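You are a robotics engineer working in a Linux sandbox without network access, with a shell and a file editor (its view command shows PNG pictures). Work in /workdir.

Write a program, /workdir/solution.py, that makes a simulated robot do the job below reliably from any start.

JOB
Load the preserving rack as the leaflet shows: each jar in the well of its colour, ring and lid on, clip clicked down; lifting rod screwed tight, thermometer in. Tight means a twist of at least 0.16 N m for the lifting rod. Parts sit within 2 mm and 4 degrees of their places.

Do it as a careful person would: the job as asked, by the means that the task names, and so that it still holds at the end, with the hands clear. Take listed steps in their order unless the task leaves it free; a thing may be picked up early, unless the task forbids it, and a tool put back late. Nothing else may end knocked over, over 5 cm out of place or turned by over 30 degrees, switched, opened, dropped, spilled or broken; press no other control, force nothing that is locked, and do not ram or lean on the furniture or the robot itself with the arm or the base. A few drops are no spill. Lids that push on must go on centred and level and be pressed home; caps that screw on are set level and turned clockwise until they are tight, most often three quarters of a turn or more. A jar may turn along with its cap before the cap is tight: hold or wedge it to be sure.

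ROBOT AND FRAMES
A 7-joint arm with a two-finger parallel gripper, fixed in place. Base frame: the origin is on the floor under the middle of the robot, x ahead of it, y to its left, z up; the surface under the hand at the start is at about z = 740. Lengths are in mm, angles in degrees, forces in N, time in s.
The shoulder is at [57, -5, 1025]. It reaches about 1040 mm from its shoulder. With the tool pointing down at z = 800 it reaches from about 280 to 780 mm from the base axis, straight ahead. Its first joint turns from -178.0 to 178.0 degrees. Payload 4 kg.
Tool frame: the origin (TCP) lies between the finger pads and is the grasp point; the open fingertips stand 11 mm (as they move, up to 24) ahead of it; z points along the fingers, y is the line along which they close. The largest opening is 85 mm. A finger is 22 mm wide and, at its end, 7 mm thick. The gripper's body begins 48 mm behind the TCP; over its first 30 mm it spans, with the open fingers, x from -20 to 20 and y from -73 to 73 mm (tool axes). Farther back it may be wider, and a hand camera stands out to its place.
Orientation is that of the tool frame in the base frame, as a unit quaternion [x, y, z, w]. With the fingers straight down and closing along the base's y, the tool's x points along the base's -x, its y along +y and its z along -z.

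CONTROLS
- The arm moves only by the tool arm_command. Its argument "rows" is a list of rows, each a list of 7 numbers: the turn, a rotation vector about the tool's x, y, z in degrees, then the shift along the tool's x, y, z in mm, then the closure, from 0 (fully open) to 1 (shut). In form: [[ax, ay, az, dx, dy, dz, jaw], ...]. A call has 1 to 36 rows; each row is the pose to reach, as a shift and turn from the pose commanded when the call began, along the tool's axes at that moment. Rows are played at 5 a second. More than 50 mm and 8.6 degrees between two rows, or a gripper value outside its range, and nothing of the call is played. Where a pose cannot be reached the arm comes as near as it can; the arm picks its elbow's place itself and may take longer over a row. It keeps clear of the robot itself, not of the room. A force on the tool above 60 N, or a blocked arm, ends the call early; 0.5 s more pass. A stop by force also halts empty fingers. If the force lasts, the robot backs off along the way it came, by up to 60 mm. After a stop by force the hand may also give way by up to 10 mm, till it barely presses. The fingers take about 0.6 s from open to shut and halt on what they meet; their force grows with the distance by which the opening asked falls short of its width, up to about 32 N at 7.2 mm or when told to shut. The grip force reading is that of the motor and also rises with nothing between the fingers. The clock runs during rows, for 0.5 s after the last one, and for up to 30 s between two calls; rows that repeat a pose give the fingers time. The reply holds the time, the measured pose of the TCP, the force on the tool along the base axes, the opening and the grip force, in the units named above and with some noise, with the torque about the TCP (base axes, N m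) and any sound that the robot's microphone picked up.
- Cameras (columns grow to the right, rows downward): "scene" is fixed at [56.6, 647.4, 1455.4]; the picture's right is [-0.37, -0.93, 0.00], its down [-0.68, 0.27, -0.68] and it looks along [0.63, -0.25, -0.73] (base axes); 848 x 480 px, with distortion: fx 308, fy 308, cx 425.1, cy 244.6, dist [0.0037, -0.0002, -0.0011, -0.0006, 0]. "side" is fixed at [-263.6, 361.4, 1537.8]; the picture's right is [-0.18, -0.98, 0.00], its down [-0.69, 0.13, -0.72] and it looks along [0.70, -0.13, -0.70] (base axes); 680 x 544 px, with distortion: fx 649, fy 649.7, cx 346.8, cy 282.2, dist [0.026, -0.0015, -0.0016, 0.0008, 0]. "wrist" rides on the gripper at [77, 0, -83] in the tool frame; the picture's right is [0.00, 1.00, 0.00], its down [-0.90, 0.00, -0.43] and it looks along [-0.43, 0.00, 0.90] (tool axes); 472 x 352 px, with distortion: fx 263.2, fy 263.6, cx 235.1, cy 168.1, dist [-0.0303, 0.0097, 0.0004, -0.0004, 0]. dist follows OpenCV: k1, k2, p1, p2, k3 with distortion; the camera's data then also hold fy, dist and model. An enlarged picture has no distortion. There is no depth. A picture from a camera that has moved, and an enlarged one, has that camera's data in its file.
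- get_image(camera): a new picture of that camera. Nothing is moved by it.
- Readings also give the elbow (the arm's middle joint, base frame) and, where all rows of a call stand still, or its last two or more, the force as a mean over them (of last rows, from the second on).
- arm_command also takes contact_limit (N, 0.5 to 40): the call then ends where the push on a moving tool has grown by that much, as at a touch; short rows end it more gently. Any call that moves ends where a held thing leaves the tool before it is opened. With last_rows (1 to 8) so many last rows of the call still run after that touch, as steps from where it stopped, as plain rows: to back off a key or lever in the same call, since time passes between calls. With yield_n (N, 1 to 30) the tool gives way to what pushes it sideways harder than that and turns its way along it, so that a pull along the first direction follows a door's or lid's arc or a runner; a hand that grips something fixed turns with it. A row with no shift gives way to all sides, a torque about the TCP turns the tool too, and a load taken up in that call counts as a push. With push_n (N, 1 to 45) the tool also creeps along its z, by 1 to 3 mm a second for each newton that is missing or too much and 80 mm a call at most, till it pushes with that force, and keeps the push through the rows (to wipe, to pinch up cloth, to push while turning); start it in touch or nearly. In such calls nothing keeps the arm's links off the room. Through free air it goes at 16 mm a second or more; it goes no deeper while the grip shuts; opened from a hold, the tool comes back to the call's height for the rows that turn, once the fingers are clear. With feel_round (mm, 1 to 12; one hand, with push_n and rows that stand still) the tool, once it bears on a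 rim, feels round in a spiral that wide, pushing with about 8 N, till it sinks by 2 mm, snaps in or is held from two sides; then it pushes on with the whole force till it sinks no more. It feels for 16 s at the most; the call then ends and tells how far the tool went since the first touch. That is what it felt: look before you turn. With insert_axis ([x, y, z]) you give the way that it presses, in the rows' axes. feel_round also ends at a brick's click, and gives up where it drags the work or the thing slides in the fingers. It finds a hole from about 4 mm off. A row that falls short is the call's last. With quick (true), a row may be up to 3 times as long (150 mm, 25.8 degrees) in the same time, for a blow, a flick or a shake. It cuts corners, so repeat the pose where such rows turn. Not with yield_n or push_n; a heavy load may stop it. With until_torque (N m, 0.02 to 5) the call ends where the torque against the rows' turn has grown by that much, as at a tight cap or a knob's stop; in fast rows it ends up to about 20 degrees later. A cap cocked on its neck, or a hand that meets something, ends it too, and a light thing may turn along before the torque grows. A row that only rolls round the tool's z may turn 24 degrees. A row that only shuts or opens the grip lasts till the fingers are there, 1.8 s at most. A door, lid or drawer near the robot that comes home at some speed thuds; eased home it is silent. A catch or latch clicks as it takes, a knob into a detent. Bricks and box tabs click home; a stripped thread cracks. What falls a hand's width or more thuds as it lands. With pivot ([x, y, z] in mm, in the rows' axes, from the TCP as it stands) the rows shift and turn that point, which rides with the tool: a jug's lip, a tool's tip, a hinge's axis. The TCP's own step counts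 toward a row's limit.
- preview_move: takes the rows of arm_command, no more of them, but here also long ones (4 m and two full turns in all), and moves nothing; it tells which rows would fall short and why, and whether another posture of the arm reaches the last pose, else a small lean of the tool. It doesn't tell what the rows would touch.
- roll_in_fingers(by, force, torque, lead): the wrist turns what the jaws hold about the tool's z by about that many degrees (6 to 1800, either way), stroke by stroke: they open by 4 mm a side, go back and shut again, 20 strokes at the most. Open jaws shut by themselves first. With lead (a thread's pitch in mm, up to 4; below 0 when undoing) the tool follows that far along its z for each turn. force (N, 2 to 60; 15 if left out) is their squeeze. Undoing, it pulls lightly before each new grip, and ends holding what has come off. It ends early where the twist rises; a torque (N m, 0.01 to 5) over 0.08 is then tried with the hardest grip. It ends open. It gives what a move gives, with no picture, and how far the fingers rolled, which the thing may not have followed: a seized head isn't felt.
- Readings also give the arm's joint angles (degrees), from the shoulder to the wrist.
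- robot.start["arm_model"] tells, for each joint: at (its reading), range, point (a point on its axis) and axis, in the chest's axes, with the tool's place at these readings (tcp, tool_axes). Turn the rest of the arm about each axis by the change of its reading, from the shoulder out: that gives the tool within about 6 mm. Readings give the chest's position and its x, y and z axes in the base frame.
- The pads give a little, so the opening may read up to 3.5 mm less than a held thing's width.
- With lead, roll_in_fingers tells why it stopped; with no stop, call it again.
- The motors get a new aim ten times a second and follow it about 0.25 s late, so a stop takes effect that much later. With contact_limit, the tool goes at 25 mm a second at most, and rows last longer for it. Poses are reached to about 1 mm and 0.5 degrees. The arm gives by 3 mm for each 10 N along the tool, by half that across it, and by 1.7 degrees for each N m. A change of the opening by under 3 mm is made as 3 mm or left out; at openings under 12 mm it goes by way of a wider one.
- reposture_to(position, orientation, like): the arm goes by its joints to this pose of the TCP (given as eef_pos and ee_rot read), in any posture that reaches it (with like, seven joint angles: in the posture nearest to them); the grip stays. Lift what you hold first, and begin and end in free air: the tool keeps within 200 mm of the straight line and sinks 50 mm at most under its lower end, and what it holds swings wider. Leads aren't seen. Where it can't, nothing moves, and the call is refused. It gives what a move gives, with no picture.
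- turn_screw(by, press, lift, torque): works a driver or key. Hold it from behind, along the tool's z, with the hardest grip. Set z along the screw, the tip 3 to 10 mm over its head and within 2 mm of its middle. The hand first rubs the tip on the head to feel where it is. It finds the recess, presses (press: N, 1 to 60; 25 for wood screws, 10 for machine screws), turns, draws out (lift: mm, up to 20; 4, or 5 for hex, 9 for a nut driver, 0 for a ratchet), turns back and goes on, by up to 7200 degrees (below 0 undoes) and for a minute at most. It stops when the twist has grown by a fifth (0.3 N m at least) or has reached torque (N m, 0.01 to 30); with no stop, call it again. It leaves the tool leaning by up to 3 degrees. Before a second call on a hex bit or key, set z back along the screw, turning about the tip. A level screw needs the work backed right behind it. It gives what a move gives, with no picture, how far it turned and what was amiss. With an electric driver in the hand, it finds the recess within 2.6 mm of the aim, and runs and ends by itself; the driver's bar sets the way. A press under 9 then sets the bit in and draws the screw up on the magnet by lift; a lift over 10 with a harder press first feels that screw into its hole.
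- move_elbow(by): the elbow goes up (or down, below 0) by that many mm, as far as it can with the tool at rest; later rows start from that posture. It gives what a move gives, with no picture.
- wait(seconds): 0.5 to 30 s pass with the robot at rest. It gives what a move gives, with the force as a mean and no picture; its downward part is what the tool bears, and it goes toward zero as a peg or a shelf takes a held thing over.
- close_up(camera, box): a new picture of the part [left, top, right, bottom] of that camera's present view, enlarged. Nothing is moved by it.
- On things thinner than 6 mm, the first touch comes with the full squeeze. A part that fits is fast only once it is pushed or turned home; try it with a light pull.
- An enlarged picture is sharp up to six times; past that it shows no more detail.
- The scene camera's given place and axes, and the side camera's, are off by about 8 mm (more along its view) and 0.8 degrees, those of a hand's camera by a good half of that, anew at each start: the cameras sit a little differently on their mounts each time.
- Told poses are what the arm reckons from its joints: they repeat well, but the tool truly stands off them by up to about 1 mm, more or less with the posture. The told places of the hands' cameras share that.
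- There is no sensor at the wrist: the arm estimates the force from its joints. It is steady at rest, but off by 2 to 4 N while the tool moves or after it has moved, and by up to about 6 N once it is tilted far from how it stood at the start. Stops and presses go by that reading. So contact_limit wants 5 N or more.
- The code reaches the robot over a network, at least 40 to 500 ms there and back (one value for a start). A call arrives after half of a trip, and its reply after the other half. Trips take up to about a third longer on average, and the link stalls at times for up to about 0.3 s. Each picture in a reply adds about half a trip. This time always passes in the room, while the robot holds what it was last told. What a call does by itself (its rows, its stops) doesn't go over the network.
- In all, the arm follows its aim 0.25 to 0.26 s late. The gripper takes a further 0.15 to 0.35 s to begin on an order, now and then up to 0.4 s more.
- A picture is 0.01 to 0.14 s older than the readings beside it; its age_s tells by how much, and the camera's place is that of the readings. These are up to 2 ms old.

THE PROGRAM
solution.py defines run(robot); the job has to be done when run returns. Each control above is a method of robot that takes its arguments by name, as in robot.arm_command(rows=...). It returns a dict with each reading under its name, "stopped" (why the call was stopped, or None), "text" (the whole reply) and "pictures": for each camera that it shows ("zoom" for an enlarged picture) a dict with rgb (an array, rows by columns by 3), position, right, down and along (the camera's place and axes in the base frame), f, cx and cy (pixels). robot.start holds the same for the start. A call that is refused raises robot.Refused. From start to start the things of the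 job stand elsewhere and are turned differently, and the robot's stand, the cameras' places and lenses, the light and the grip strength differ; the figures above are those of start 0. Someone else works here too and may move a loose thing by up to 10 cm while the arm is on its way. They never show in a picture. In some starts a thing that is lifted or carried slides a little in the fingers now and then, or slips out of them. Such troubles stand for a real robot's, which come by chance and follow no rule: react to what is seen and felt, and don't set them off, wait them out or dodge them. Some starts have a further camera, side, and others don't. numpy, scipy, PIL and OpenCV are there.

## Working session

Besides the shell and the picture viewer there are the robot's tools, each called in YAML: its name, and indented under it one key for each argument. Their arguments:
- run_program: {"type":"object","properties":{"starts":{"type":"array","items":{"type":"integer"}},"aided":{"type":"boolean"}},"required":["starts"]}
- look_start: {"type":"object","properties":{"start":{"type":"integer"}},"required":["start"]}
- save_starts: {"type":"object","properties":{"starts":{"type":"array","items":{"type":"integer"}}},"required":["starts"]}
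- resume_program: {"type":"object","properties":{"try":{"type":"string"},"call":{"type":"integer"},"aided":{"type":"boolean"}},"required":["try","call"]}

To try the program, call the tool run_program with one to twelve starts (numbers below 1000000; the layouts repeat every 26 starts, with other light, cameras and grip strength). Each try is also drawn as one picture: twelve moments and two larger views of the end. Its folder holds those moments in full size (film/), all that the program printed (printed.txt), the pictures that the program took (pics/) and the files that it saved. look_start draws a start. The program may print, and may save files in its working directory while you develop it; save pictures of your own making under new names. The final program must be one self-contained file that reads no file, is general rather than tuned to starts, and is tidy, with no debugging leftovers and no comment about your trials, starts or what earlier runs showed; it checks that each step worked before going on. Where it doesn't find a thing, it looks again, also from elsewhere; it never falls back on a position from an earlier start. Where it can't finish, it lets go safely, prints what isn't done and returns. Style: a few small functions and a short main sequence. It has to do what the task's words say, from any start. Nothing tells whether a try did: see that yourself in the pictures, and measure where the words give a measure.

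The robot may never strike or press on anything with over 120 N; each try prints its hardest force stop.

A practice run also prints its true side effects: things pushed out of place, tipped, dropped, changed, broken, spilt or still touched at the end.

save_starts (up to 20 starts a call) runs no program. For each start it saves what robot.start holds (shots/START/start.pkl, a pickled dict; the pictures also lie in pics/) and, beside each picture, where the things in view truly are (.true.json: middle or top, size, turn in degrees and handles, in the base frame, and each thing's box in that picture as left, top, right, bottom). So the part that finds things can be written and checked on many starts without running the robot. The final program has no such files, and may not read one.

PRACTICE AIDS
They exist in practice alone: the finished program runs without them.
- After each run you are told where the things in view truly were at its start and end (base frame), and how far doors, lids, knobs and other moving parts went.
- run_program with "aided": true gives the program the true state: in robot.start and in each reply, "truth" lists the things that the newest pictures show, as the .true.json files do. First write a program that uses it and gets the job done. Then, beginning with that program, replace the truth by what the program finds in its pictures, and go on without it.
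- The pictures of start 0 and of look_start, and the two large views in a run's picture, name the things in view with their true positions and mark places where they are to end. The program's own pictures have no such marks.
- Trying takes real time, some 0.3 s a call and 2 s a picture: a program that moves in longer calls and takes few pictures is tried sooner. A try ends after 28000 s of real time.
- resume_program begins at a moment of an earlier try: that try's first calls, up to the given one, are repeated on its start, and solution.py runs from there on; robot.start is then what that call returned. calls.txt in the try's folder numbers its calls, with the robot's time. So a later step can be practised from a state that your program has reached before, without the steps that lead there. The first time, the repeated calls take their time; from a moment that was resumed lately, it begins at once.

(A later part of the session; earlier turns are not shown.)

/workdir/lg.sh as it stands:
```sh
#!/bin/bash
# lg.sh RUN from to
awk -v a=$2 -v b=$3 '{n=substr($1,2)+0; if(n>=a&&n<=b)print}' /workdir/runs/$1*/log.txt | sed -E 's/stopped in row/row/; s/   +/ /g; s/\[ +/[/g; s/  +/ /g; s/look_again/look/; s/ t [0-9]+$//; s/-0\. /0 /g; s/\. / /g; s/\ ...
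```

run_program:
  starts: [49,50,51,52,53,54,55,56,57,58,59,60]

```text
start 49: the program ran to its end; ended at 1146 s after 717 calls; force stops 0; side effects: none; picture: runs/038_start49/film.png
truly, at the start (base frame, mm): preserving rack middle [486.0, 282.0, 766.0], turned -46.0 degrees; green baby food jar middle [137.0, 411.0, 772.0], turned 140.0 degrees; rubber sealing ring middle [323.0, 532.0, 756.0], turned 32.0 degrees; glass jar lid middle [655.0, -88.0, 746.0], turned -4.0 degrees; orange baby food jar middle [219.0, 313.0, 772.0], turned 84.0 degrees; rubber sealing ring middle [374.0, 452.0, 756.0], turned 32.0 degrees; glass jar lid middle [571.0, -52.0, 746.0], turned 132.0 degrees; yellow baby food jar middle [377.0, 152.0, 772.0], turned -159.0 degrees; rubber sealing ring middle [396.0, 578.0, 756.0], turned 32.0 degrees; glass jar lid middle [583.0, 146.0, 746.0], turned 30.0 degrees; purple baby food jar middle [233.0, 464.0, 772.0], turned -129.0 degrees; rubber sealing ring middle [446.0, 498.0, 756.0], turned 32.0 degrees; glass jar lid middle [728.0, 23.0, 746.0], turned -55.0 degrees; preserving thermometer middle [881.0, 61.0, 752.0], turned -69.0 degrees; spring clip middle [688.0, 126.0, 748.0], turned -142.0 degrees; spring clip middle [499.0, 44.0, 748.0], turned -25.0 degrees
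truly, at the end (base frame, mm): preserving rack middle [486.0, 282.0, 766.0], turned -46.0 degrees; green baby food jar middle [419.0, 284.0, 779.0], turned 92.0 degrees; rubber sealing ring middle [491.0, 352.0, 804.0], turned 134.0 degrees; glass jar lid middle [487.0, 349.0, 811.0], turned 55.0 degrees; orange baby food jar middle [483.0, 215.0, 779.0], turned 37.0 degrees; rubber sealing ring middle [415.0, 280.0, 804.0], turned -47.0 degrees; glass jar lid middle [483.0, 216.0, 811.0], turned 161.0 degrees; yellow baby food jar middle [552.0, 281.0, 779.0], turned -115.0 degrees; rubber sealing ring middle [556.0, 285.0, 804.0], turned 134.0 degrees; glass jar lid middle [418.0, 284.0, 811.0], turned 58.0 degrees; purple baby food jar middle [487.0, 349.0, 779.0], turned -175.0 degrees; rubber sealing ring middle [480.0, 211.0, 804.0], turned -47.0 degrees; glass jar lid middle [552.0, 281.0, 811.0], turned -23.0 degrees; preserving thermometer middle [551.0, 342.0, 803.0], turned 39.0 degrees; spring clip middle [483.0, 215.0, 810.0], turned -47.0 degrees; spring clip middle [419.0, 284.0, 810.0], turned 133.0 degrees
[395] Trouble: the fingers missed the lid

start 50: the program ran to its end; ended at 1483 s after 841 calls; force stops 0; side effects: none; picture: runs/038_start50/film.png
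truly, at the start (base frame, mm): preserving rack middle [513.0, 325.0, 766.0], turned 55.0 degrees; green baby food jar middle [132.0, 541.0, 772.0], turned 55.0 degrees; rubber sealing ring middle [265.0, 558.0, 756.0], turned 45.0 degrees; glass jar lid middle [474.0, 105.0, 746.0], turned 169.0 degrees; orange baby food jar middle [214.0, 302.0, 772.0], turned 83.0 degrees; rubber sealing ring middle [333.0, 491.0, 756.0], turned 45.0 degrees; glass jar lid middle [528.0, 43.0, 746.0], turned -132.0 degrees; yellow baby food jar middle [295.0, 410.0, 772.0], turned -157.0 degrees; rubber sealing ring middle [326.0, 619.0, 756.0], turned 45.0 degrees; glass jar lid middle [298.0, 257.0, 746.0], turned -120.0 degrees; purple baby food jar middle [165.0, 424.0, 772.0], turned 118.0 degrees; rubber sealing ring middle [393.0, 551.0, 756.0], turned 45.0 degrees; glass jar lid middle [656.0, 3.0, 746.0], turned 49.0 degrees; preserving thermometer middle [605.0, -66.0, 752.0], turned -142.0 degrees; spring clip middle [580.0, 130.0, 748.0], turned 57.0 degrees; spring clip middle [891.0, 156.0, 748.0], turned 47.0 degrees
truly, at the end (base frame, mm): preserving rack middle [513.0, 325.0, 766.0], turned 55.0 degrees; green baby food jar middle [524.0, 259.0, 779.0], turned -7.0 degrees; rubber sealing ring middle [442.0, 316.0, 804.0], turned -126.0 degrees; glass jar lid middle [524.0, 259.0, 811.0], turned 179.0 degrees; orange baby food jar middle [578.0, 335.0, 779.0], turned 33.0 degrees; rubber sealing ring middle [528.0, 256.0, 804.0], turned 55.0 degrees; glass jar lid middle [447.0, 313.0, 811.0], turned -105.0 degrees; yellow baby food jar middle [502.0, 390.0, 779.0], turned 169.0 degrees; rubber sealing ring middle [497.0, 393.0, 804.0], turned -125.0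 degrees; glass jar lid middle [578.0, 336.0, 811.0], turned -141.0 degrees; purple baby food jar middle [447.0, 313.0, 779.0], turned 83.0 degrees; rubber sealing ring middle [582.0, 332.0, 804.0], turned 55.0 degrees; glass jar lid middle [502.0, 389.0, 811.0], turned 89.0 degrees; preserving thermometer middle [441.0, 377.0, 803.0], turned -167.0 degrees; spring clip middle [578.0, 335.0, 810.0], turned 54.0 degrees; spring clip middle [502.0, 390.0, 810.0], turned 55.0 degrees
[215] Trouble: the fingers missed the lid
[725] Trouble: the thermometer does not go in

start 51: the program ran to its end; ended at 1396 s after 662 calls; force stops 0; side effects: none; picture: runs/038_start51/film.png
truly, at the start (base frame, mm): preserving rack middle [503.0, -153.0, 766.0], turned -91.0 degrees; green baby food jar middle [382.0, 109.0, 772.0], turned 26.0 degrees; rubber sealing ring middle [567.0, 139.0, 756.0], turned -15.0 degrees; glass jar lid middle [338.0, -151.0, 746.0], turned -66.0 degrees; orange baby food jar middle [334.0, 5.0, 772.0], turned 107.0 degrees; rubber sealing ring middle [543.0, 47.0, 756.0], turned -15.0 degrees; glass jar lid middle [431.0, -541.0, 746.0], turned -24.0 degrees; yellow baby food jar middle [390.0, 215.0, 772.0], turned -129.0 degrees; rubber sealing ring middle [650.0, 116.0, 756.0], turned -15.0 degrees; glass jar lid middle [327.0, -337.0, 746.0], turned -42.0 degrees; purple baby food jar middle [433.0, 16.0, 772.0], turned 162.0 degrees; rubber sealing ring middle [626.0, 25.0, 756.0], turned -15.0 degrees; glass jar lid middle [498.0, -417.0, 746.0], turned 42.0 degrees; preserving thermometer middle [439.0, -313.0, 752.0], turned 101.0 degrees; spring clip middle [512.0, -514.0, 748.0], turned 102.0 degrees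; spring clip middle [406.0, -444.0, 748.0], turned 69.0 degrees
truly, at the end (base frame, mm): preserving rack middle [503.0, -153.0, 766.0], turned -91.0 degrees; green baby food jar middle [456.0, -105.0, 779.0], turned -5.0 degrees; rubber sealing ring middle [555.0, -106.0, 804.0], turned 89.0 degrees; glass jar lid middle [454.0, -199.0, 811.0], turned -52.0 degrees; orange baby food jar middle [454.0, -199.0, 779.0], turned 76.0 degrees; rubber sealing ring middle [448.0, -198.0, 804.0], turned -91.0 degrees; glass jar lid middle [549.0, -201.0, 811.0], turned 5.0 degrees; yellow baby food jar middle [549.0, -201.0, 779.0], turned -130.0 degrees; rubber sealing ring middle [554.0, -200.0, 804.0], turned 88.0 degrees; glass jar lid middle [455.0, -105.0, 811.0], turned 2.0 degrees; purple baby food jar middle [550.0, -107.0, 779.0], turned 146.0 degrees; rubber sealing ring middle [450.0, -104.0, 804.0], turned -91.0 degrees; glass jar lid middle [550.0, -106.0, 811.0], turned 73.0 degrees; preserving thermometer middle [591.0, -153.0, 803.0], turned -169.0 degrees; spring clip middle [549.0, -201.0, 810.0], turned 89.0 degrees; spring clip middle [456.0, -105.0, 810.0], turned 89.0 degrees

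start 52: the program ran to its end; ended at 1371 s after 817 calls; force stops 0; side effects: none; picture: runs/038_start52/film.png
truly, at the start (base frame, mm): preserving rack middle [580.0, 321.0, 766.0], turned -135.0 degrees; green baby food jar middle [394.0, 202.0, 772.0], turned -27.0 degrees; rubber sealing ring middle [360.0, 507.0, 756.0], turned 45.0 degrees; glass jar lid middle [801.0, -76.0, 746.0], turned -119.0 degrees; orange baby food jar middle [347.0, 367.0, 772.0], turned -107.0 degrees; rubber sealing ring middle [427.0, 440.0, 756.0], turned 45.0 degrees; glass jar lid middle [491.0, 163.0, 746.0], turned 41.0 degrees; yellow baby food jar middle [224.0, 386.0, 772.0], turned -76.0 degrees; rubber sealing ring middle [421.0, 568.0, 756.0], turned 45.0 degrees; glass jar lid middle [600.0, 61.0, 746.0], turned 22.0 degrees; purple baby food jar middle [235.0, 531.0, 772.0], turned 174.0 degrees; rubber sealing ring middle [488.0, 501.0, 756.0], turned 45.0 degrees; glass jar lid middle [691.0, -48.0, 746.0], turned -134.0 degrees; preserving thermometer middle [995.0, 109.0, 752.0], turned 42.0 degrees; spring clip middle [864.0, 33.0, 748.0], turned -69.0 degrees; spring clip middle [675.0, 171.0, 748.0], turned 86.0 degrees
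truly, at the end (base frame, mm): preserving rack middle [580.0, 321.0, 766.0], turned -135.0 degrees; green baby food jar middle [580.0, 386.0, 779.0], turned -52.0 degrees; rubber sealing ring middle [651.0, 315.0, 804.0], turned 45.0 degrees; glass jar lid middle [647.0, 319.0, 811.0], turned -89.0 degrees; orange baby food jar middle [514.0, 320.0, 779.0], turned -122.0 degrees; rubber sealing ring middle [510.0, 323.0, 804.0], turned -135.0 degrees; glass jar lid middle [514.0, 320.0, 811.0], turned 55.0 degrees; yellow baby food jar middle [580.0, 253.0, 779.0], turned -136.0 degrees; rubber sealing ring middle [583.0, 249.0, 804.0], turned 46.0 degrees; glass jar lid middle [579.0, 253.0, 811.0], turned 37.0 degrees; purple baby food jar middle [647.0, 319.0, 779.0], turned 129.0 degrees; rubber sealing ring middle [576.0, 390.0, 804.0], turned -135.0 degrees; glass jar lid middle [580.0, 386.0, 811.0], turned -105.0 degrees; preserving thermometer middle [643.0, 258.0, 803.0], turned 42.0 degrees; spring clip middle [514.0, 320.0, 810.0], turned 45.0 degrees; spring clip middle [580.0, 386.0, 810.0], turned -135.0 degrees
[128] Trouble: the fingers missed the green jar
[626] Trouble: the clip did not arrive

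start 53: the program ran to its end; ended at 1215 s after 1249 calls; force stops 0; side effects: none; picture: runs/038_start53/film.png
truly, at the start (base frame, mm): preserving rack middle [580.0, 70.0, 766.0], turned 178.0 degrees; green baby food jar middle [467.0, 353.0, 772.0], turned 9.0 degrees; rubber sealing ring middle [568.0, 353.0, 756.0], turned 12.0 degrees; glass jar lid middle [419.0, -178.0, 746.0], turned -49.0 degrees; orange baby food jar middle [427.0, 222.0, 772.0], turned 8.0 degrees; rubber sealing ring middle [588.0, 260.0, 756.0], turned 12.0 degrees; glass jar lid middle [513.0, -268.0, 746.0], turned -103.0 degrees; yellow baby food jar middle [346.0, 356.0, 772.0], turned -59.0 degrees; rubber sealing ring middle [652.0, 371.0, 756.0], turned 12.0 degrees; glass jar lid middle [479.0, -84.0, 746.0], turned -90.0 degrees; purple baby food jar middle [393.0, -88.0, 772.0], turned 156.0 degrees; rubber sealing ring middle [672.0, 279.0, 756.0], turned 12.0 degrees; glass jar lid middle [643.0, -411.0, 746.0], turned -28.0 degrees; preserving thermometer middle [641.0, -118.0, 752.0], turned -140.0 degrees; spring clip middle [386.0, 108.0, 748.0], turned -62.0 degrees; spring clip middle [719.0, -116.0, 748.0], turned 92.0 degrees
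truly, at the end (base frame, mm): preserving rack middle [580.0, 70.0, 766.0], turned 178.0 degrees; green baby food jar middle [629.0, 115.0, 779.0], turned -8.0 degrees; rubber sealing ring middle [522.0, -17.0, 797.0], turned -13.0 degrees; glass jar lid middle [534.0, 119.0, 811.0], turned -3.0 degrees; orange baby food jar middle [534.0, 118.0, 779.0], turned -24.0 degrees; rubber sealing ring middle [534.0, 124.0, 804.0], turned 178.0 degrees; glass jar lid middle [513.0, -268.0, 746.0], turned -103.0 degrees; yellow baby food jar middle [532.0, 25.0, 779.0], turned -135.0 degrees; rubber sealing ring middle [625.0, 16.0, 804.0], turned -2.0 degrees; glass jar lid middle [514.0, -23.0, 758.0], turned -90.0 degrees; purple baby food jar middle [626.0, 22.0, 779.0], turned 169.0 degrees; rubber sealing ring middle [628.0, 120.0, 804.0], turned 178.0 degrees; glass jar lid middle [643.0, -411.0, 746.0], turned -28.0 degrees; preserving thermometer middle [641.0, -118.0, 752.0], turned -140.0 degrees; spring clip middle [386.0, 108.0, 748.0], turned -62.0 degrees; spring clip middle [719.0, -116.0, 748.0], turned 92.0 degrees
[362] Trouble: the lid does not go on
[365] Trouble: the lid did not arrive
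[662] Trouble: no ring was found
[958] Trouble: no ring was found
[1249] Trouble: no ring was found
[1249] TROUBLE

start 54: the program ran to its end; ended at 1269 s after 867 calls; force stops 0; side effects: none; picture: runs/038_start54/film.png
truly, at the start (base frame, mm): preserving rack middle [481.0, 263.0, 766.0], turned -46.0 degrees; green baby food jar middle [301.0, 217.0, 772.0], turned 169.0 degrees; rubber sealing ring middle [327.0, 526.0, 756.0], turned 27.0 degrees; glass jar lid middle [710.0, 104.0, 746.0], turned -72.0 degrees; orange baby food jar middle [176.0, 388.0, 772.0], turned -86.0 degrees; rubber sealing ring middle [369.0, 441.0, 756.0], turned 27.0 degrees; glass jar lid middle [621.0, 48.0, 746.0], turned 45.0 degrees; yellow baby food jar middle [215.0, 592.0, 772.0], turned 10.0 degrees; rubber sealing ring middle [404.0, 565.0, 756.0], turned 27.0 degrees; glass jar lid middle [568.0, 109.0, 746.0], turned -146.0 degrees; purple baby food jar middle [253.0, 318.0, 772.0], turned -134.0 degrees; rubber sealing ring middle [446.0, 480.0, 756.0], turned 27.0 degrees; glass jar lid middle [400.0, 113.0, 746.0], turned -110.0 degrees; preserving thermometer middle [781.0, 25.0, 752.0], turned 155.0 degrees; spring clip middle [880.0, 287.0, 748.0], turned -52.0 degrees; spring clip middle [676.0, -24.0, 748.0], turned -105.0 degrees
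truly, at the end (base frame, mm): preserving rack middle [481.0, 263.0, 766.0], turned -46.0 degrees; green baby food jar middle [414.0, 265.0, 779.0], turned 168.0 degrees; rubber sealing ring middle [410.0, 261.0, 804.0], turned -45.0 degrees; glass jar lid middle [546.0, 263.0, 811.0], turned -59.0 degrees; orange baby food jar middle [480.0, 198.0, 779.0], turned -148.0 degrees; rubber sealing ring middle [486.0, 335.0, 804.0], turned 135.0 degrees; glass jar lid middle [481.0, 330.0, 811.0], turned 73.0 degrees; yellow baby food jar middle [547.0, 263.0, 779.0], turned 9.0 degrees; rubber sealing ring middle [550.0, 267.0, 804.0], turned 134.0 degrees; glass jar lid middle [415.0, 265.0, 811.0], turned -117.0 degrees; purple baby food jar middle [482.0, 331.0, 779.0], turned -149.0 degrees; rubber sealing ring middle [476.0, 194.0, 804.0], turned -46.0 degrees; glass jar lid middle [480.0, 198.0, 811.0], turned -97.0 degrees; preserving thermometer middle [543.0, 325.0, 803.0], turned -125.0 degrees; spring clip middle [480.0, 198.0, 810.0], turned -46.0 degrees; spring clip middle [414.0, 265.0, 810.0], turned 134.0 degrees
[359] Trouble: the ring did not arrive

start 55: the program ran to its end; ended at 1404 s after 927 calls; force stops 0; side effects: none; picture: runs/038_start55/film.png
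truly, at the start (base frame, mm): preserving rack middle [601.0, 247.0, 766.0], turned -45.0 degrees; green baby food jar middle [278.0, 500.0, 772.0], turned -107.0 degrees; rubber sealing ring middle [451.0, 475.0, 756.0], turned 44.0 degrees; glass jar lid middle [435.0, 164.0, 746.0], turned -132.0 degrees; orange baby food jar middle [333.0, 271.0, 772.0], turned -33.0 degrees; rubber sealing ring middle [517.0, 406.0, 756.0], turned 44.0 degrees; glass jar lid middle [743.0, -121.0, 746.0], turned 74.0 degrees; yellow baby food jar middle [238.0, 407.0, 772.0], turned -94.0 degrees; rubber sealing ring middle [513.0, 534.0, 756.0], turned 44.0 degrees; glass jar lid middle [579.0, -27.0, 746.0], turned -29.0 degrees; purple baby food jar middle [432.0, 378.0, 772.0], turned -136.0 degrees; rubber sealing ring middle [579.0, 466.0, 756.0], turned 44.0 degrees; glass jar lid middle [828.0, -50.0, 746.0], turned 97.0 degrees; preserving thermometer middle [765.0, 60.0, 752.0], turned -107.0 degrees; spring clip middle [785.0, 206.0, 748.0], turned 125.0 degrees; spring clip middle [501.0, 97.0, 748.0], turned 2.0 degrees
truly, at the end (base frame, mm): preserving rack middle [601.0, 247.0, 766.0], turned -45.0 degrees; green baby food jar middle [534.0, 247.0, 779.0], turned -152.0 degrees; rubber sealing ring middle [605.0, 318.0, 804.0], turned 135.0 degrees; glass jar lid middle [600.0, 180.0, 811.0], turned -146.0 degrees; orange baby food jar middle [601.0, 180.0, 779.0], turned -63.0 degrees; rubber sealing ring middle [598.0, 176.0, 804.0], turned -45.0 degrees; glass jar lid middle [601.0, 314.0, 811.0], turned 118.0 degrees; yellow baby food jar middle [668.0, 248.0, 779.0], turned -78.0 degrees; rubber sealing ring middle [530.0, 244.0, 804.0], turned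 -45.0 degrees; glass jar lid middle [534.0, 247.0, 811.0], turned 1.0 degrees; purple baby food jar middle [601.0, 314.0, 779.0], turned -151.0 degrees; rubber sealing ring middle [671.0, 252.0, 804.0], turned 135.0 degrees; glass jar lid middle [669.0, 248.0, 811.0], turned 113.0 degrees; preserving thermometer middle [664.0, 309.0, 803.0], turned 44.0 degrees; spring clip middle [668.0, 248.0, 810.0], turned 135.0 degrees; spring clip middle [534.0, 247.0, 810.0], turned -45.0 degrees
[307] Trouble: the ring did not come up
[389] Trouble: the fingers missed the ring
[479] Trouble: the ring did not arrive
[558] Trouble: the fingers missed the ring

start 56: the program ran to its end; ended at 2006 s after 1524 calls; force stops 0; side effects: none; picture: runs/038_start56/film.png
truly, at the start (base frame, mm): preserving rack middle [530.0, 247.0, 766.0], turned -45.0 degrees; green baby food jar middle [337.0, 200.0, 772.0], turned 13.0 degrees; rubber sealing ring middle [389.0, 486.0, 756.0], turned 44.0 degrees; glass jar lid middle [670.0, 60.0, 746.0], turned -119.0 degrees; orange baby food jar middle [294.0, 351.0, 772.0], turned 77.0 degrees; rubber sealing ring middle [455.0, 417.0, 756.0], turned 44.0 degrees; glass jar lid middle [577.0, -110.0, 746.0], turned -109.0 degrees; yellow baby food jar middle [187.0, 517.0, 772.0], turned 160.0 degrees; rubber sealing ring middle [451.0, 545.0, 756.0], turned 44.0 degrees; glass jar lid middle [570.0, 41.0, 746.0], turned 119.0 degrees; purple baby food jar middle [300.0, 537.0, 772.0], turned -131.0 degrees; rubber sealing ring middle [517.0, 477.0, 756.0], turned 44.0 degrees; glass jar lid middle [691.0, -47.0, 746.0], turned 152.0 degrees; preserving thermometer middle [636.0, 127.0, 752.0], turned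 133.0 degrees; spring clip middle [742.0, 96.0, 748.0], turned -34.0 degrees; spring clip middle [739.0, 234.0, 748.0], turned 161.0 degrees
truly, at the end (base frame, mm): preserving rack middle [530.0, 247.0, 766.0], turned -45.0 degrees; green baby food jar middle [463.0, 247.0, 779.0], turned -1.0 degrees; rubber sealing ring middle [602.0, 252.0, 804.0], turned 136.0 degrees; glass jar lid middle [530.0, 314.0, 811.0], turned -89.0 degrees; orange baby food jar middle [529.0, 181.0, 779.0], turned 16.0 degrees; rubber sealing ring middle [525.0, 176.0, 804.0], turned -46.0 degrees; glass jar lid middle [463.0, 247.0, 811.0], turned -64.0 degrees; yellow baby food jar middle [597.0, 248.0, 779.0], turned 160.0 degrees; rubber sealing ring middle [533.0, 317.0, 804.0], turned 135.0 degrees; glass jar lid middle [529.0, 181.0, 811.0], turned 134.0 degrees; purple baby food jar middle [529.0, 314.0, 779.0], turned -176.0 degrees; rubber sealing ring middle [459.0, 243.0, 804.0], turned -45.0 degrees; glass jar lid middle [597.0, 248.0, 811.0], turned -178.0 degrees; preserving thermometer middle [636.0, 127.0, 752.0], turned 133.0 degrees; spring clip middle [529.0, 181.0, 810.0], turned -45.0 degrees; spring clip middle [529.0, 314.0, 810.0], turned 135.0 degrees
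[233] Trouble: the clip did not arrive
[684] Trouble: the clip did not arrive
[776] Trouble: no clip can be taken
[868] Trouble: no clip can be taken
[963] Trouble: no clip can be taken
[1055] Trouble: no clip can be taken
[1147] Trouble: no clip can be taken
[1242] Trouble: no clip can be taken
[1337] Trouble: no clip can be taken
[1432] Trouble: no clip can be taken
[1524] Trouble: no clip can be taken
[1524] TROUBLE gave up

start 57: the program ran to its end; ended at 1206 s after 750 calls; force stops 0; side effects: none; picture: runs/038_start57/film.png
truly, at the start (base frame, mm): preserving rack middle [495.0, 283.0, 766.0], turned -45.0 degrees; green baby food jar middle [212.0, 411.0, 772.0], turned -54.0 degrees; rubber sealing ring middle [311.0, 509.0, 756.0], turned 53.0 degrees; glass jar lid middle [529.0, -2.0, 746.0], turned -165.0 degrees; orange baby food jar middle [287.0, 356.0, 772.0], turned -48.0 degrees; rubber sealing ring middle [387.0, 453.0, 756.0], turned 53.0 degrees; glass jar lid middle [648.0, -111.0, 746.0], turned -66.0 degrees; yellow baby food jar middle [336.0, 224.0, 772.0], turned 39.0 degrees; rubber sealing ring middle [362.0, 578.0, 756.0], turned 53.0 degrees; glass jar lid middle [570.0, 92.0, 746.0], turned 136.0 degrees; purple baby food jar middle [171.0, 489.0, 772.0], turned 44.0 degrees; rubber sealing ring middle [439.0, 522.0, 756.0], turned 53.0 degrees; glass jar lid middle [781.0, 49.0, 746.0], turned -47.0 degrees; preserving thermometer middle [922.0, 98.0, 752.0], turned 2.0 degrees; spring clip middle [461.0, 79.0, 748.0], turned -88.0 degrees; spring clip middle [842.0, 283.0, 748.0], turned -53.0 degrees
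truly, at the end (base frame, mm): preserving rack middle [495.0, 283.0, 766.0], turned -45.0 degrees; green baby food jar middle [429.0, 284.0, 779.0], turned -113.0 degrees; rubber sealing ring middle [499.0, 354.0, 804.0], turned 135.0 degrees; glass jar lid middle [495.0, 218.0, 811.0], turned -133.0 degrees; orange baby food jar middle [495.0, 217.0, 779.0], turned -107.0 degrees; rubber sealing ring middle [425.0, 280.0, 804.0], turned -45.0 degrees; glass jar lid middle [494.0, 350.0, 811.0], turned -21.0 degrees; yellow baby food jar middle [561.0, 284.0, 779.0], turned 70.0 degrees; rubber sealing ring middle [565.0, 288.0, 804.0], turned 135.0 degrees; glass jar lid middle [429.0, 285.0, 811.0], turned 166.0 degrees; purple baby food jar middle [495.0, 350.0, 779.0], turned -3.0 degrees; rubber sealing ring middle [491.0, 213.0, 804.0], turned -44.0 degrees; glass jar lid middle [561.0, 284.0, 811.0], turned -18.0 degrees; preserving thermometer middle [557.0, 346.0, 803.0], turned -169.0 degrees; spring clip middle [429.0, 284.0, 810.0], turned 135.0 degrees; spring clip middle [495.0, 217.0, 810.0], turned -45.0 degrees
[484] Trouble: the clip did not come up

start 58: the program ran to its end; ended at 1498 s after 935 calls; force stops 0; side effects: none; picture: runs/038_start58/film.png
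truly, at the start (base frame, mm): preserving rack middle [601.0, 318.0, 766.0], turned -45.0 degrees; green baby food jar middle [306.0, 393.0, 772.0], turned 56.0 degrees; rubber sealing ring middle [416.0, 540.0, 756.0], turned 39.0 degrees; glass jar lid middle [669.0, -20.0, 746.0], turned 46.0 degrees; orange baby food jar middle [420.0, 400.0, 772.0], turned 37.0 degrees; rubber sealing ring middle [475.0, 466.0, 756.0], turned 39.0 degrees; glass jar lid middle [774.0, 33.0, 746.0], turned -39.0 degrees; yellow baby food jar middle [238.0, 513.0, 772.0], turned -117.0 degrees; rubber sealing ring middle [483.0, 594.0, 756.0], turned 39.0 degrees; glass jar lid middle [758.0, 146.0, 746.0], turned -63.0 degrees; purple baby food jar middle [405.0, 273.0, 772.0], turned -78.0 degrees; rubber sealing ring middle [542.0, 520.0, 756.0], turned 39.0 degrees; glass jar lid middle [484.0, 199.0, 746.0], turned 169.0 degrees; preserving thermometer middle [912.0, 85.0, 752.0], turned 33.0 degrees; spring clip middle [827.0, 80.0, 748.0], turned -40.0 degrees; spring clip middle [637.0, 157.0, 748.0], turned 30.0 degrees
truly, at the end (base frame, mm): preserving rack middle [601.0, 318.0, 766.0], turned -45.0 degrees; green baby food jar middle [535.0, 318.0, 779.0], turned 25.0 degrees; rubber sealing ring middle [606.0, 388.0, 804.0], turned 135.0 degrees; glass jar lid middle [534.0, 318.0, 811.0], turned 76.0 degrees; orange baby food jar middle [600.0, 251.0, 779.0], turned 7.0 degrees; rubber sealing ring middle [596.0, 247.0, 804.0], turned -44.0 degrees; glass jar lid middle [668.0, 318.0, 811.0], turned -8.0 degrees; yellow baby food jar middle [668.0, 318.0, 779.0], turned -117.0 degrees; rubber sealing ring middle [672.0, 322.0, 804.0], turned 136.0 degrees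; glass jar lid middle [601.0, 384.0, 811.0], turned -33.0 degrees; purple baby food jar middle [602.0, 384.0, 779.0], turned -79.0 degrees; rubber sealing ring middle [531.0, 314.0, 804.0], turned -45.0 degrees; glass jar lid middle [601.0, 251.0, 811.0], turned 169.0 degrees; preserving thermometer middle [664.0, 379.0, 803.0], turned -33.0 degrees; spring clip middle [535.0, 318.0, 810.0], turned 135.0 degrees; spring clip middle [600.0, 251.0, 810.0], turned -45.0 degrees
[733] Trouble: no way to bring the clip to its place

start 59: the program ran to its end; ended at 1171 s after 734 calls; force stops 0; side effects: none; picture: runs/038_start59/film.png
truly, at the start (base frame, mm): preserving rack middle [514.0, 8.0, 766.0], turned -178.0 degrees; green baby food jar middle [418.0, 274.0, 772.0], turned 71.0 degrees; rubber sealing ring middle [559.0, 302.0, 756.0], turned 1.0 degrees; glass jar lid middle [333.0, -165.0, 746.0], turned -144.0 degrees; orange baby food jar middle [345.0, 54.0, 772.0], turned -13.0 degrees; rubber sealing ring middle [561.0, 207.0, 756.0], turned 1.0 degrees; glass jar lid middle [353.0, -47.0, 746.0], turned 167.0 degrees; yellow baby food jar middle [368.0, 393.0, 772.0], turned 49.0 degrees; rubber sealing ring middle [644.0, 304.0, 756.0], turned 1.0 degrees; glass jar lid middle [489.0, -390.0, 746.0], turned 6.0 degrees; purple baby food jar middle [358.0, 181.0, 772.0], turned 168.0 degrees; rubber sealing ring middle [647.0, 209.0, 756.0], turned 1.0 degrees; glass jar lid middle [362.0, -287.0, 746.0], turned 71.0 degrees; preserving thermometer middle [634.0, -406.0, 752.0], turned -83.0 degrees; spring clip middle [550.0, -139.0, 748.0], turned -178.0 degrees; spring clip middle [558.0, -272.0, 748.0], turned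 118.0 degrees
truly, at the end (base frame, mm): preserving rack middle [514.0, 8.0, 766.0], turned -178.0 degrees; green baby food jar middle [559.0, 57.0, 779.0], turned 72.0 degrees; rubber sealing ring middle [562.0, -42.0, 804.0], turned 3.0 degrees; glass jar lid middle [558.0, 56.0, 811.0], turned -97.0 degrees; orange baby food jar middle [464.0, 53.0, 779.0], turned -11.0 degrees; rubber sealing ring middle [559.0, 62.0, 804.0], turned -178.0 degrees; glass jar lid middle [464.0, 53.0, 811.0], turned -176.0 degrees; yellow baby food jar middle [468.0, -41.0, 779.0], turned -24.0 degrees; rubber sealing ring middle [468.0, -47.0, 804.0], turned 2.0 degrees; glass jar lid middle [468.0, -41.0, 811.0], turned 53.0 degrees; purple baby food jar middle [562.0, -37.0, 779.0], turned 139.0 degrees; rubber sealing ring middle [465.0, 59.0, 804.0], turned -178.0 degrees; glass jar lid middle [562.0, -36.0, 811.0], turned 103.0 degrees; preserving thermometer middle [517.0, -78.0, 803.0], turned -162.0 degrees; spring clip middle [562.0, -37.0, 810.0], turned -178.0 degrees; spring clip middle [468.0, -41.0, 810.0], turned -178.0 degrees

start 60: the program ran to its end; ended at 1184 s after 684 calls; force stops 0; side effects: none; picture: runs/038_start60/film.png
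truly, at the start (base frame, mm): preserving rack middle [525.0, 320.0, 766.0], turned -46.0 degrees; green baby food jar middle [206.0, 499.0, 772.0], turned 53.0 degrees; rubber sealing ring middle [348.0, 542.0, 756.0], turned 47.0 degrees; glass jar lid middle [674.0, 236.0, 746.0], turned 59.0 degrees; orange baby food jar middle [268.0, 440.0, 772.0], turned -75.0 degrees; rubber sealing ring middle [417.0, 478.0, 756.0], turned 47.0 degrees; glass jar lid middle [536.0, 110.0, 746.0], turned -122.0 degrees; yellow baby food jar middle [356.0, 385.0, 772.0], turned 174.0 degrees; rubber sealing ring middle [406.0, 605.0, 756.0], turned 47.0 degrees; glass jar lid middle [782.0, 70.0, 746.0], turned -119.0 degrees; purple baby food jar middle [325.0, 282.0, 772.0], turned 24.0 degrees; rubber sealing ring middle [476.0, 541.0, 756.0], turned 47.0 degrees; glass jar lid middle [421.0, 198.0, 746.0], turned -74.0 degrees; preserving thermometer middle [893.0, 114.0, 752.0], turned 74.0 degrees; spring clip middle [717.0, 340.0, 748.0], turned -16.0 degrees; spring clip middle [653.0, 62.0, 748.0], turned 170.0 degrees
truly, at the end (base frame, mm): preserving rack middle [525.0, 320.0, 766.0], turned -46.0 degrees; green baby food jar middle [459.0, 322.0, 779.0], turned 6.0 degrees; rubber sealing ring middle [531.0, 392.0, 804.0], turned 134.0 degrees; glass jar lid middle [527.0, 387.0, 811.0], turned 87.0 degrees; orange baby food jar middle [523.0, 254.0, 779.0], turned -122.0 degrees; rubber sealing ring middle [520.0, 250.0, 804.0], turned -45.0 degrees; glass jar lid middle [460.0, 322.0, 811.0], turned -93.0 degrees; yellow baby food jar middle [591.0, 319.0, 779.0], turned -172.0 degrees; rubber sealing ring middle [595.0, 323.0, 804.0], turned 134.0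 degrees; glass jar lid middle [590.0, 318.0, 811.0], turned -91.0 degrees; purple baby food jar middle [527.0, 387.0, 779.0], turned 7.0 degrees; rubber sealing ring middle [455.0, 318.0, 804.0], turned -46.0 degrees; glass jar lid middle [523.0, 253.0, 811.0], turned -76.0 degrees; preserving thermometer middle [590.0, 379.0, 803.0], turned 33.0 degrees; spring clip middle [459.0, 322.0, 810.0], turned -47.0 degrees; spring clip middle [523.0, 254.0, 810.0], turned 133.0 degrees
```

```bash
cd /workdir; ./lg.sh 038_start53 335 470 | cut -c1-230; echo; ./lg.sh 038_start56 222 236 | cut -c1-230;  ./lg.sh 038_start56 670 780 | cut -c1-230
```

```text
[338] width 12.0
[341] rackcheck #70 n 88 plain 0.99
[342] regauge #71 ring m 0.75 d [-0.2 -0.1 -1 ] [0.1 1.5 -0.1] [530.6 25.1 849.2] yaw -91.6 tilt 1.5 
[348] look #72 ring m 1.00 d [-0.6 0.2 1.4] [-0.8 -0.4 -0.3] [530.7 25.7 805.6] yaw -91.9 tilt 1.1 
[348] STEP 10 seat_lid green
[348] approach lid polar [427 -11 763 0 0 26] open 70 cost 0.0
[351] look #73 lid m 0.91 d [-0.8 -0.6 0 ] [0 0 -0] [477.6 -84.1 740 ] yaw -0.0 tilt 0.0 
[351] look #73 lid m 0.82 d [0.4 0.2 0 ] [0 0 0] [478 -83.9 740 ] yaw 0.0 tilt 0.0 
[356] width 54.1
[359] rackcheck #74 n 129 plain 0.97
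[362] arm_ [627.3, 115.4, 831.7] F [-1.3, 0.4, 1.7] w 52.8 row 1: TOUCH 
[362] lower [579 11 827 0 0 32] err [0 0 4.2] [0 0.2 0 ]
[362] !! Trouble: the lid does not go on
[365] arm_ [503.4, -64.2, 875.0] F [-0.3, -0.2, -0.2] w 0.0 row 8: the held thing left the tool 
[365] !! Trouble: the lid did not arrive
[367] repo [505.6, -63.4, 1030.3] F [-0.6, 0.0, 1.0] w 0.0 [-8.0, 20.3, 0.1, 84.4, 0.3, 75.3, -0.2]
[371] preview (row 1: the arm would meet the robot's body; short by 24.0 mm and 5.0 degrees; another posture of the arm reaches the last pose)
[446] check_load #100 ring m 0.12 d [4.5 -2.6 0 ] [0 0 13.6] [527.9 21.2 805.6] yaw -78.3 tilt 1.1 
[449] check_load #101 ring m 0.98 d [-0.1 0.1 0 ] [0 0 -0.1] [623.5 21.8 805.5] yaw -92.0 tilt 0.6 
[452] check_load #102 ring m 1.00 d [0.1 0.8 0 ] [0 0 -0.1] [626.7 114.6 805.6] yaw 88.5 tilt 1.0 
[452] found 0 83s LACK ring lid
[467] found 1 (0, 9, 20, 40, 68) 5s lid 514,-20,750:0.62 LACK ring

[223] look #52 lid m 0.81 d [-0.3 -0.1 0 ] [0 0 0] [529.7 180.6 805 ] yaw 15.1 tilt 0.0 
[223] STEP 6 seat_clip orange
[223] approach clip polar [683 8 763 34 -30 49] open 76 cost 0.0
[226] look #53 clip m 0.95 d [-0.1 -1.3 0 ] [0 0 -0] [740.5 95.7 748 ] yaw -33.7 tilt 90.0 
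[226] look #53 clip m 0.80 d [0.1 0.4 0 ] [0 0 -0.1] [740.8 96 748 ] yaw -33.7 tilt 90.0 
[231] width 60.8
[233] arm_ [201.5, 508.8, 811.7] F [-0.6, 0.7, -0.1] w 0.0 row 35: the held thing left the tool 
[233] !! Trouble: the clip did not arrive
[235] repo [180.5, 433.6, 1030.0] F [-2.0, -0.3, -1.3] w 0.0 [74.7, 20.4, 0.5, 84.3, 0.0, 75.5, 0.2]
[674] check_load #143 ring m 0.65 d [0.8 -1 0 ] [0 0 0.3] [597.2 247.6 806.1] yaw 45.6 tilt 0.5 
[674] found 0 100s lifti 866,-43,756:0.97 clip 884,315,748:0.96 therm 672,161,761:0.84 
[674] approach clip polar [886 21 763 24 -38 32] open 70.2825905587154 cost 5.3
[677] look #144 clip m 0.71 d [0.1 0.6 0 ] [0 0 0.1] [883.6 314.5 748 ] yaw -175.0 tilt 90.0 
[677] look #144 clip m 0.79 d [0 -0.1 0 ] [0 0 -0] [883.5 314.6 748 ] yaw -175.0 tilt 90.0 
[682] width 56.8
[684] arm_ [828.1, 170.6, 870.6] F [-1.0, -0.1, -1.3] w 0.8 row 8: the held thing left the tool heard: thud 
[684] !! Trouble: the clip did not arrive
[686] repo [499.2, 97.6, 1030.3] F [1.4, 0.6, -1.5] w 0.0 [11.2, 20.2, -1.6, 84.5, 0.6, 75.1, -0.1]
[761] check_load #169 ring m 0.65 d [0.9 -0.7 0 ] [0 0 0.3] [597 247.8 806.1] yaw 45.5 tilt 0.5 
[761] found 0 39s lifti 866,-43,756:0.96 therm 672,161,761:0.85 LACK clip
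[776] found 1 (0, 9, 20, 40, 68) 36s clip 861,215,752:0.95 
[776] !! Trouble: no clip can be taken
[778] repo [508.5, 29.1, 1030.3] F [1.5, 0.3, 0.2] w 0.0 [3.0, 20.1, -0.6, 84.8, 0.0, 74.9, 0.3]
```

```bash
cd /workdir; for a in "49 385 396" "50 205 216" "50 700 730" "52 118 129" "52 616 627" "54 340 360" "57 474 490" "58 715 740"; do set -- $a; echo "== $1"; ./lg.sh 038_start$1 $2 $3 | cut -c1-200; done
```

```text
== 49
[387] look #78 lid m 0.76 d [-1.1 -0.4 0 ] [0 0 0] [488 348.4 805 ] yaw 58.6 tilt 0.0 
[387] STEP 12 seat_lid yellow
[387] approach lid polar [670 2 763 0 0 -2] open 70 cost 0.0
[390] look #79 lid m 0.87 d [-0.4 -0.9 0 ] [0 0 -0] [728.7 22.5 740 ] yaw -0.0 tilt 0.0 
[390] look #79 lid m 0.85 d [0.1 0.2 0 ] [0 0 -0] [728.8 22.7 740 ] yaw -0.0 tilt 0.0 
[395] !! Trouble: the fingers missed the lid
== 50
[207] look #50 ring m 0.95 d [-0.4 -0.1 1.3] [0 -0.3 -0.6] [577.8 335.7 806.1] yaw -35.5 tilt 0.4 
[207] STEP 5 seat_lid orange
[207] approach lid polar [350 47 763 0 0 -17] open 70 cost 0.0
[210] look #51 lid m 0.94 d [-0.2 -0.2 0 ] [0 0 0] [297.4 256.3 740 ] yaw 0.0 tilt 0.0 
[210] look #51 lid m 0.94 d [0.1 0.1 0 ] [0 0 -0] [297.6 256.4 740 ] yaw -0.0 tilt 0.0 
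[215] !! Trouble: the fingers missed the lid
== 50
[700] roll [513.1, 324.7, 888.2] F [0.6, 0.9, -0.4] w 47.2 fingers rolled: 720.0 | strokes: 5 [55.0, 44.2, 35.6, 77.2, -25.3, 66.3, -162.1]
[701] roll [512.8, 325.1, 887.0] F [0.4, -0.6, 0.7] w 46.0 the twist at the wrist rose to the torque asked for fingers rolled: 683.0 | strokes: 6 [46.3, 42.2, 18.9, 75.9,
[703] STEP 17 seat_thermometer
[703] approach thermometer polar [511 -2 769 -29 -24 -50] open 58 cost 0.7
[706] look #127 thermometer m 0.79 d [0.3 0 0 ] [0 0 0.3] [574.1 -26.1 760.6] yaw 127.9 tilt 80.0 
[706] look #127 thermometer m 0.86 d [0 0 0] [0 0 -0.1] [574.1 -26.1 760.6] yaw 127.7 tilt 80.0 
[711] width 42.0
[716] lower [579 12 856 41 -9 -102] err [0.6 -0.3 -6.2] [0 0 -0.1]
[718] regauge #128 thermometer m 0.00 d [0 -0.2 0 ] [0.3 -0.8 -0.3] [625.6 131.2 859.5] yaw 90.1 tilt 0.9 
[722] rackcheck #129 n 88 plain 0.97
[725] lower [535 45 856 -42 4 85] err [0 -0.2 -6.3] [-0.1 0.2 -0.3]
[725] !! Trouble: the thermometer does not go in
== 52
[118] arm_ [647.5, 319.6, 799.7] F [-0.6, -2.1, 1.9] w 52.8 row 2: TOUCH 
[118] lower [668 29 799 0 0 1] err [0.6 0.3 0.2] [0.2 0 -0.1]
[120] STEP 1 seat_jar green
[120] approach green jar polar [390 31 792 0 0 -1] open 74 cost 0.0
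[123] look #36 green jar m 0.73 d [0.3 0 0 ] [0 0 -0] [394.9 200.9 740 ] yaw -0.0 tilt 0.0 
[123] look #36 green jar m 0.74 d [-0.1 0 0 ] [0 0 0] [394.8 200.9 740 ] yaw 0.0 tilt 0.0 
[128] !! Trouble: the fingers missed the green jar
== 52
[616] approach clip polar [605 6 763 45 1 91] open 76 cost 0.0
[619] look #115 clip m 0.83 d [0.4 -4.3 0 ] [0 0 -0.3] [661.8 67.7 748 ] yaw 6.5 tilt 90.0 
[624] width 60.8
[626] arm_ [634.6, 53.3, 820.5] F [1.4, -1.0, 2.3] w 28.0 row 21: the held thing left the tool 
[626] !! Trouble: the clip did not arrive
== 54
[342] width 10.9
[347] arm_ [158.4, 480.6, 766.1] F [-0.7, 2.6, -0.9] w 10.9 row 2: TOUCH 
[347] lower [491 78 766 0 -10 0] err [0.4 -0.5 0.2] [0.2 0.1 0.3]
[349] approach ring polar [491 78 766 0 0 0] open 19 cost 4.0
[352] look #82 ring m 0.72 d [-0.7 1.7 0 ] [0 0 -1.6] [168.1 519.2 740 ] yaw -103.1 tilt 0.0 
[355] arm_ [158.8, 481.0, 764.5] F [-1.4, 1.2, -0.1] w 19.2 row 1: TOUCH 
[357] width 8.8
[359] !! Trouble: the ring did not arrive
== 57
[474] arm_ [662.4, -57.6, 760.7] F [0.2, 0.4, 0.7] w 61.2 row 2: TOUCH 
[474] lower [605 -5 761 0 0 90] err [0.1 -0.4 0.1] [-0.1 -0.1 0.1]
[476] approach clip polar [605 -5 763 -45 1 -91] open 76 cost 0.0
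[479] look #88 clip m 0.85 d [0.2 -2.4 0 ] [0 0 -0.5] [662.2 -57.3 748 ] yaw 173.9 tilt 90.0 
[484] arm_ [663.0, -49.7, 832.8] F [1.6, -2.6, -0.6] w 38.4 row 7: the held thing left the tool 
[484] !! Trouble: the clip did not come up
[486] repo [508.4, -36.6, 1030.4] F [1.3, -1.5, -3.2] w 0.0 [-3.7, 20.1, 1.4, 84.7, -0.2, 75.0, 0.4]
== 58
[723] check_load #154 ring m 0.51 d [-0.5 -1.7 0 ] [0 0 1.6] [668.3 316.3 805.6] yaw 46.9 tilt 0.7 
[723] found 0 34s clip 764,297,748:0.98 lifti 711,79,756:0.94 therm 960,71,761:0.77 
[723] approach clip polar [769 22 763 -1 -10 -8] open 70.2825905587154 cost 3.5
[726] look #155 clip m 0.85 d [-0.4 -0.2 0 ] [0 0 0] [764.8 297.4 748 ] yaw 146.7 tilt 90.0 
[726] look #155 clip m 0.88 d [0.2 0.1 0 ] [0 0 -0] [764.6 297.4 748 ] yaw 146.7 tilt 90.0 
[731] width 56.8
[732] preview (row 3: joint 4 at its end (1 is at the shoulder); short by 9.0 mm and 0.0 degrees; another posture of the arm reaches the last pose)
[733] preview (row 3: joint 4 at its end (1 is at the shoulder); short by 9.0 mm and 0.0 degrees; another posture of the arm reaches the last pose)
[733] !! Trouble: no way to bring the clip to its place
[739] arm_ [773.1, 292.8, 763.3] F [-3.4, -2.1, -1.8] w 56.8 row 2: TOUCH 
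[739] lower [770 22 763 -1 -10 -8] err [0.6 0.8 0 ] [0.4 0.3 0.2]
```

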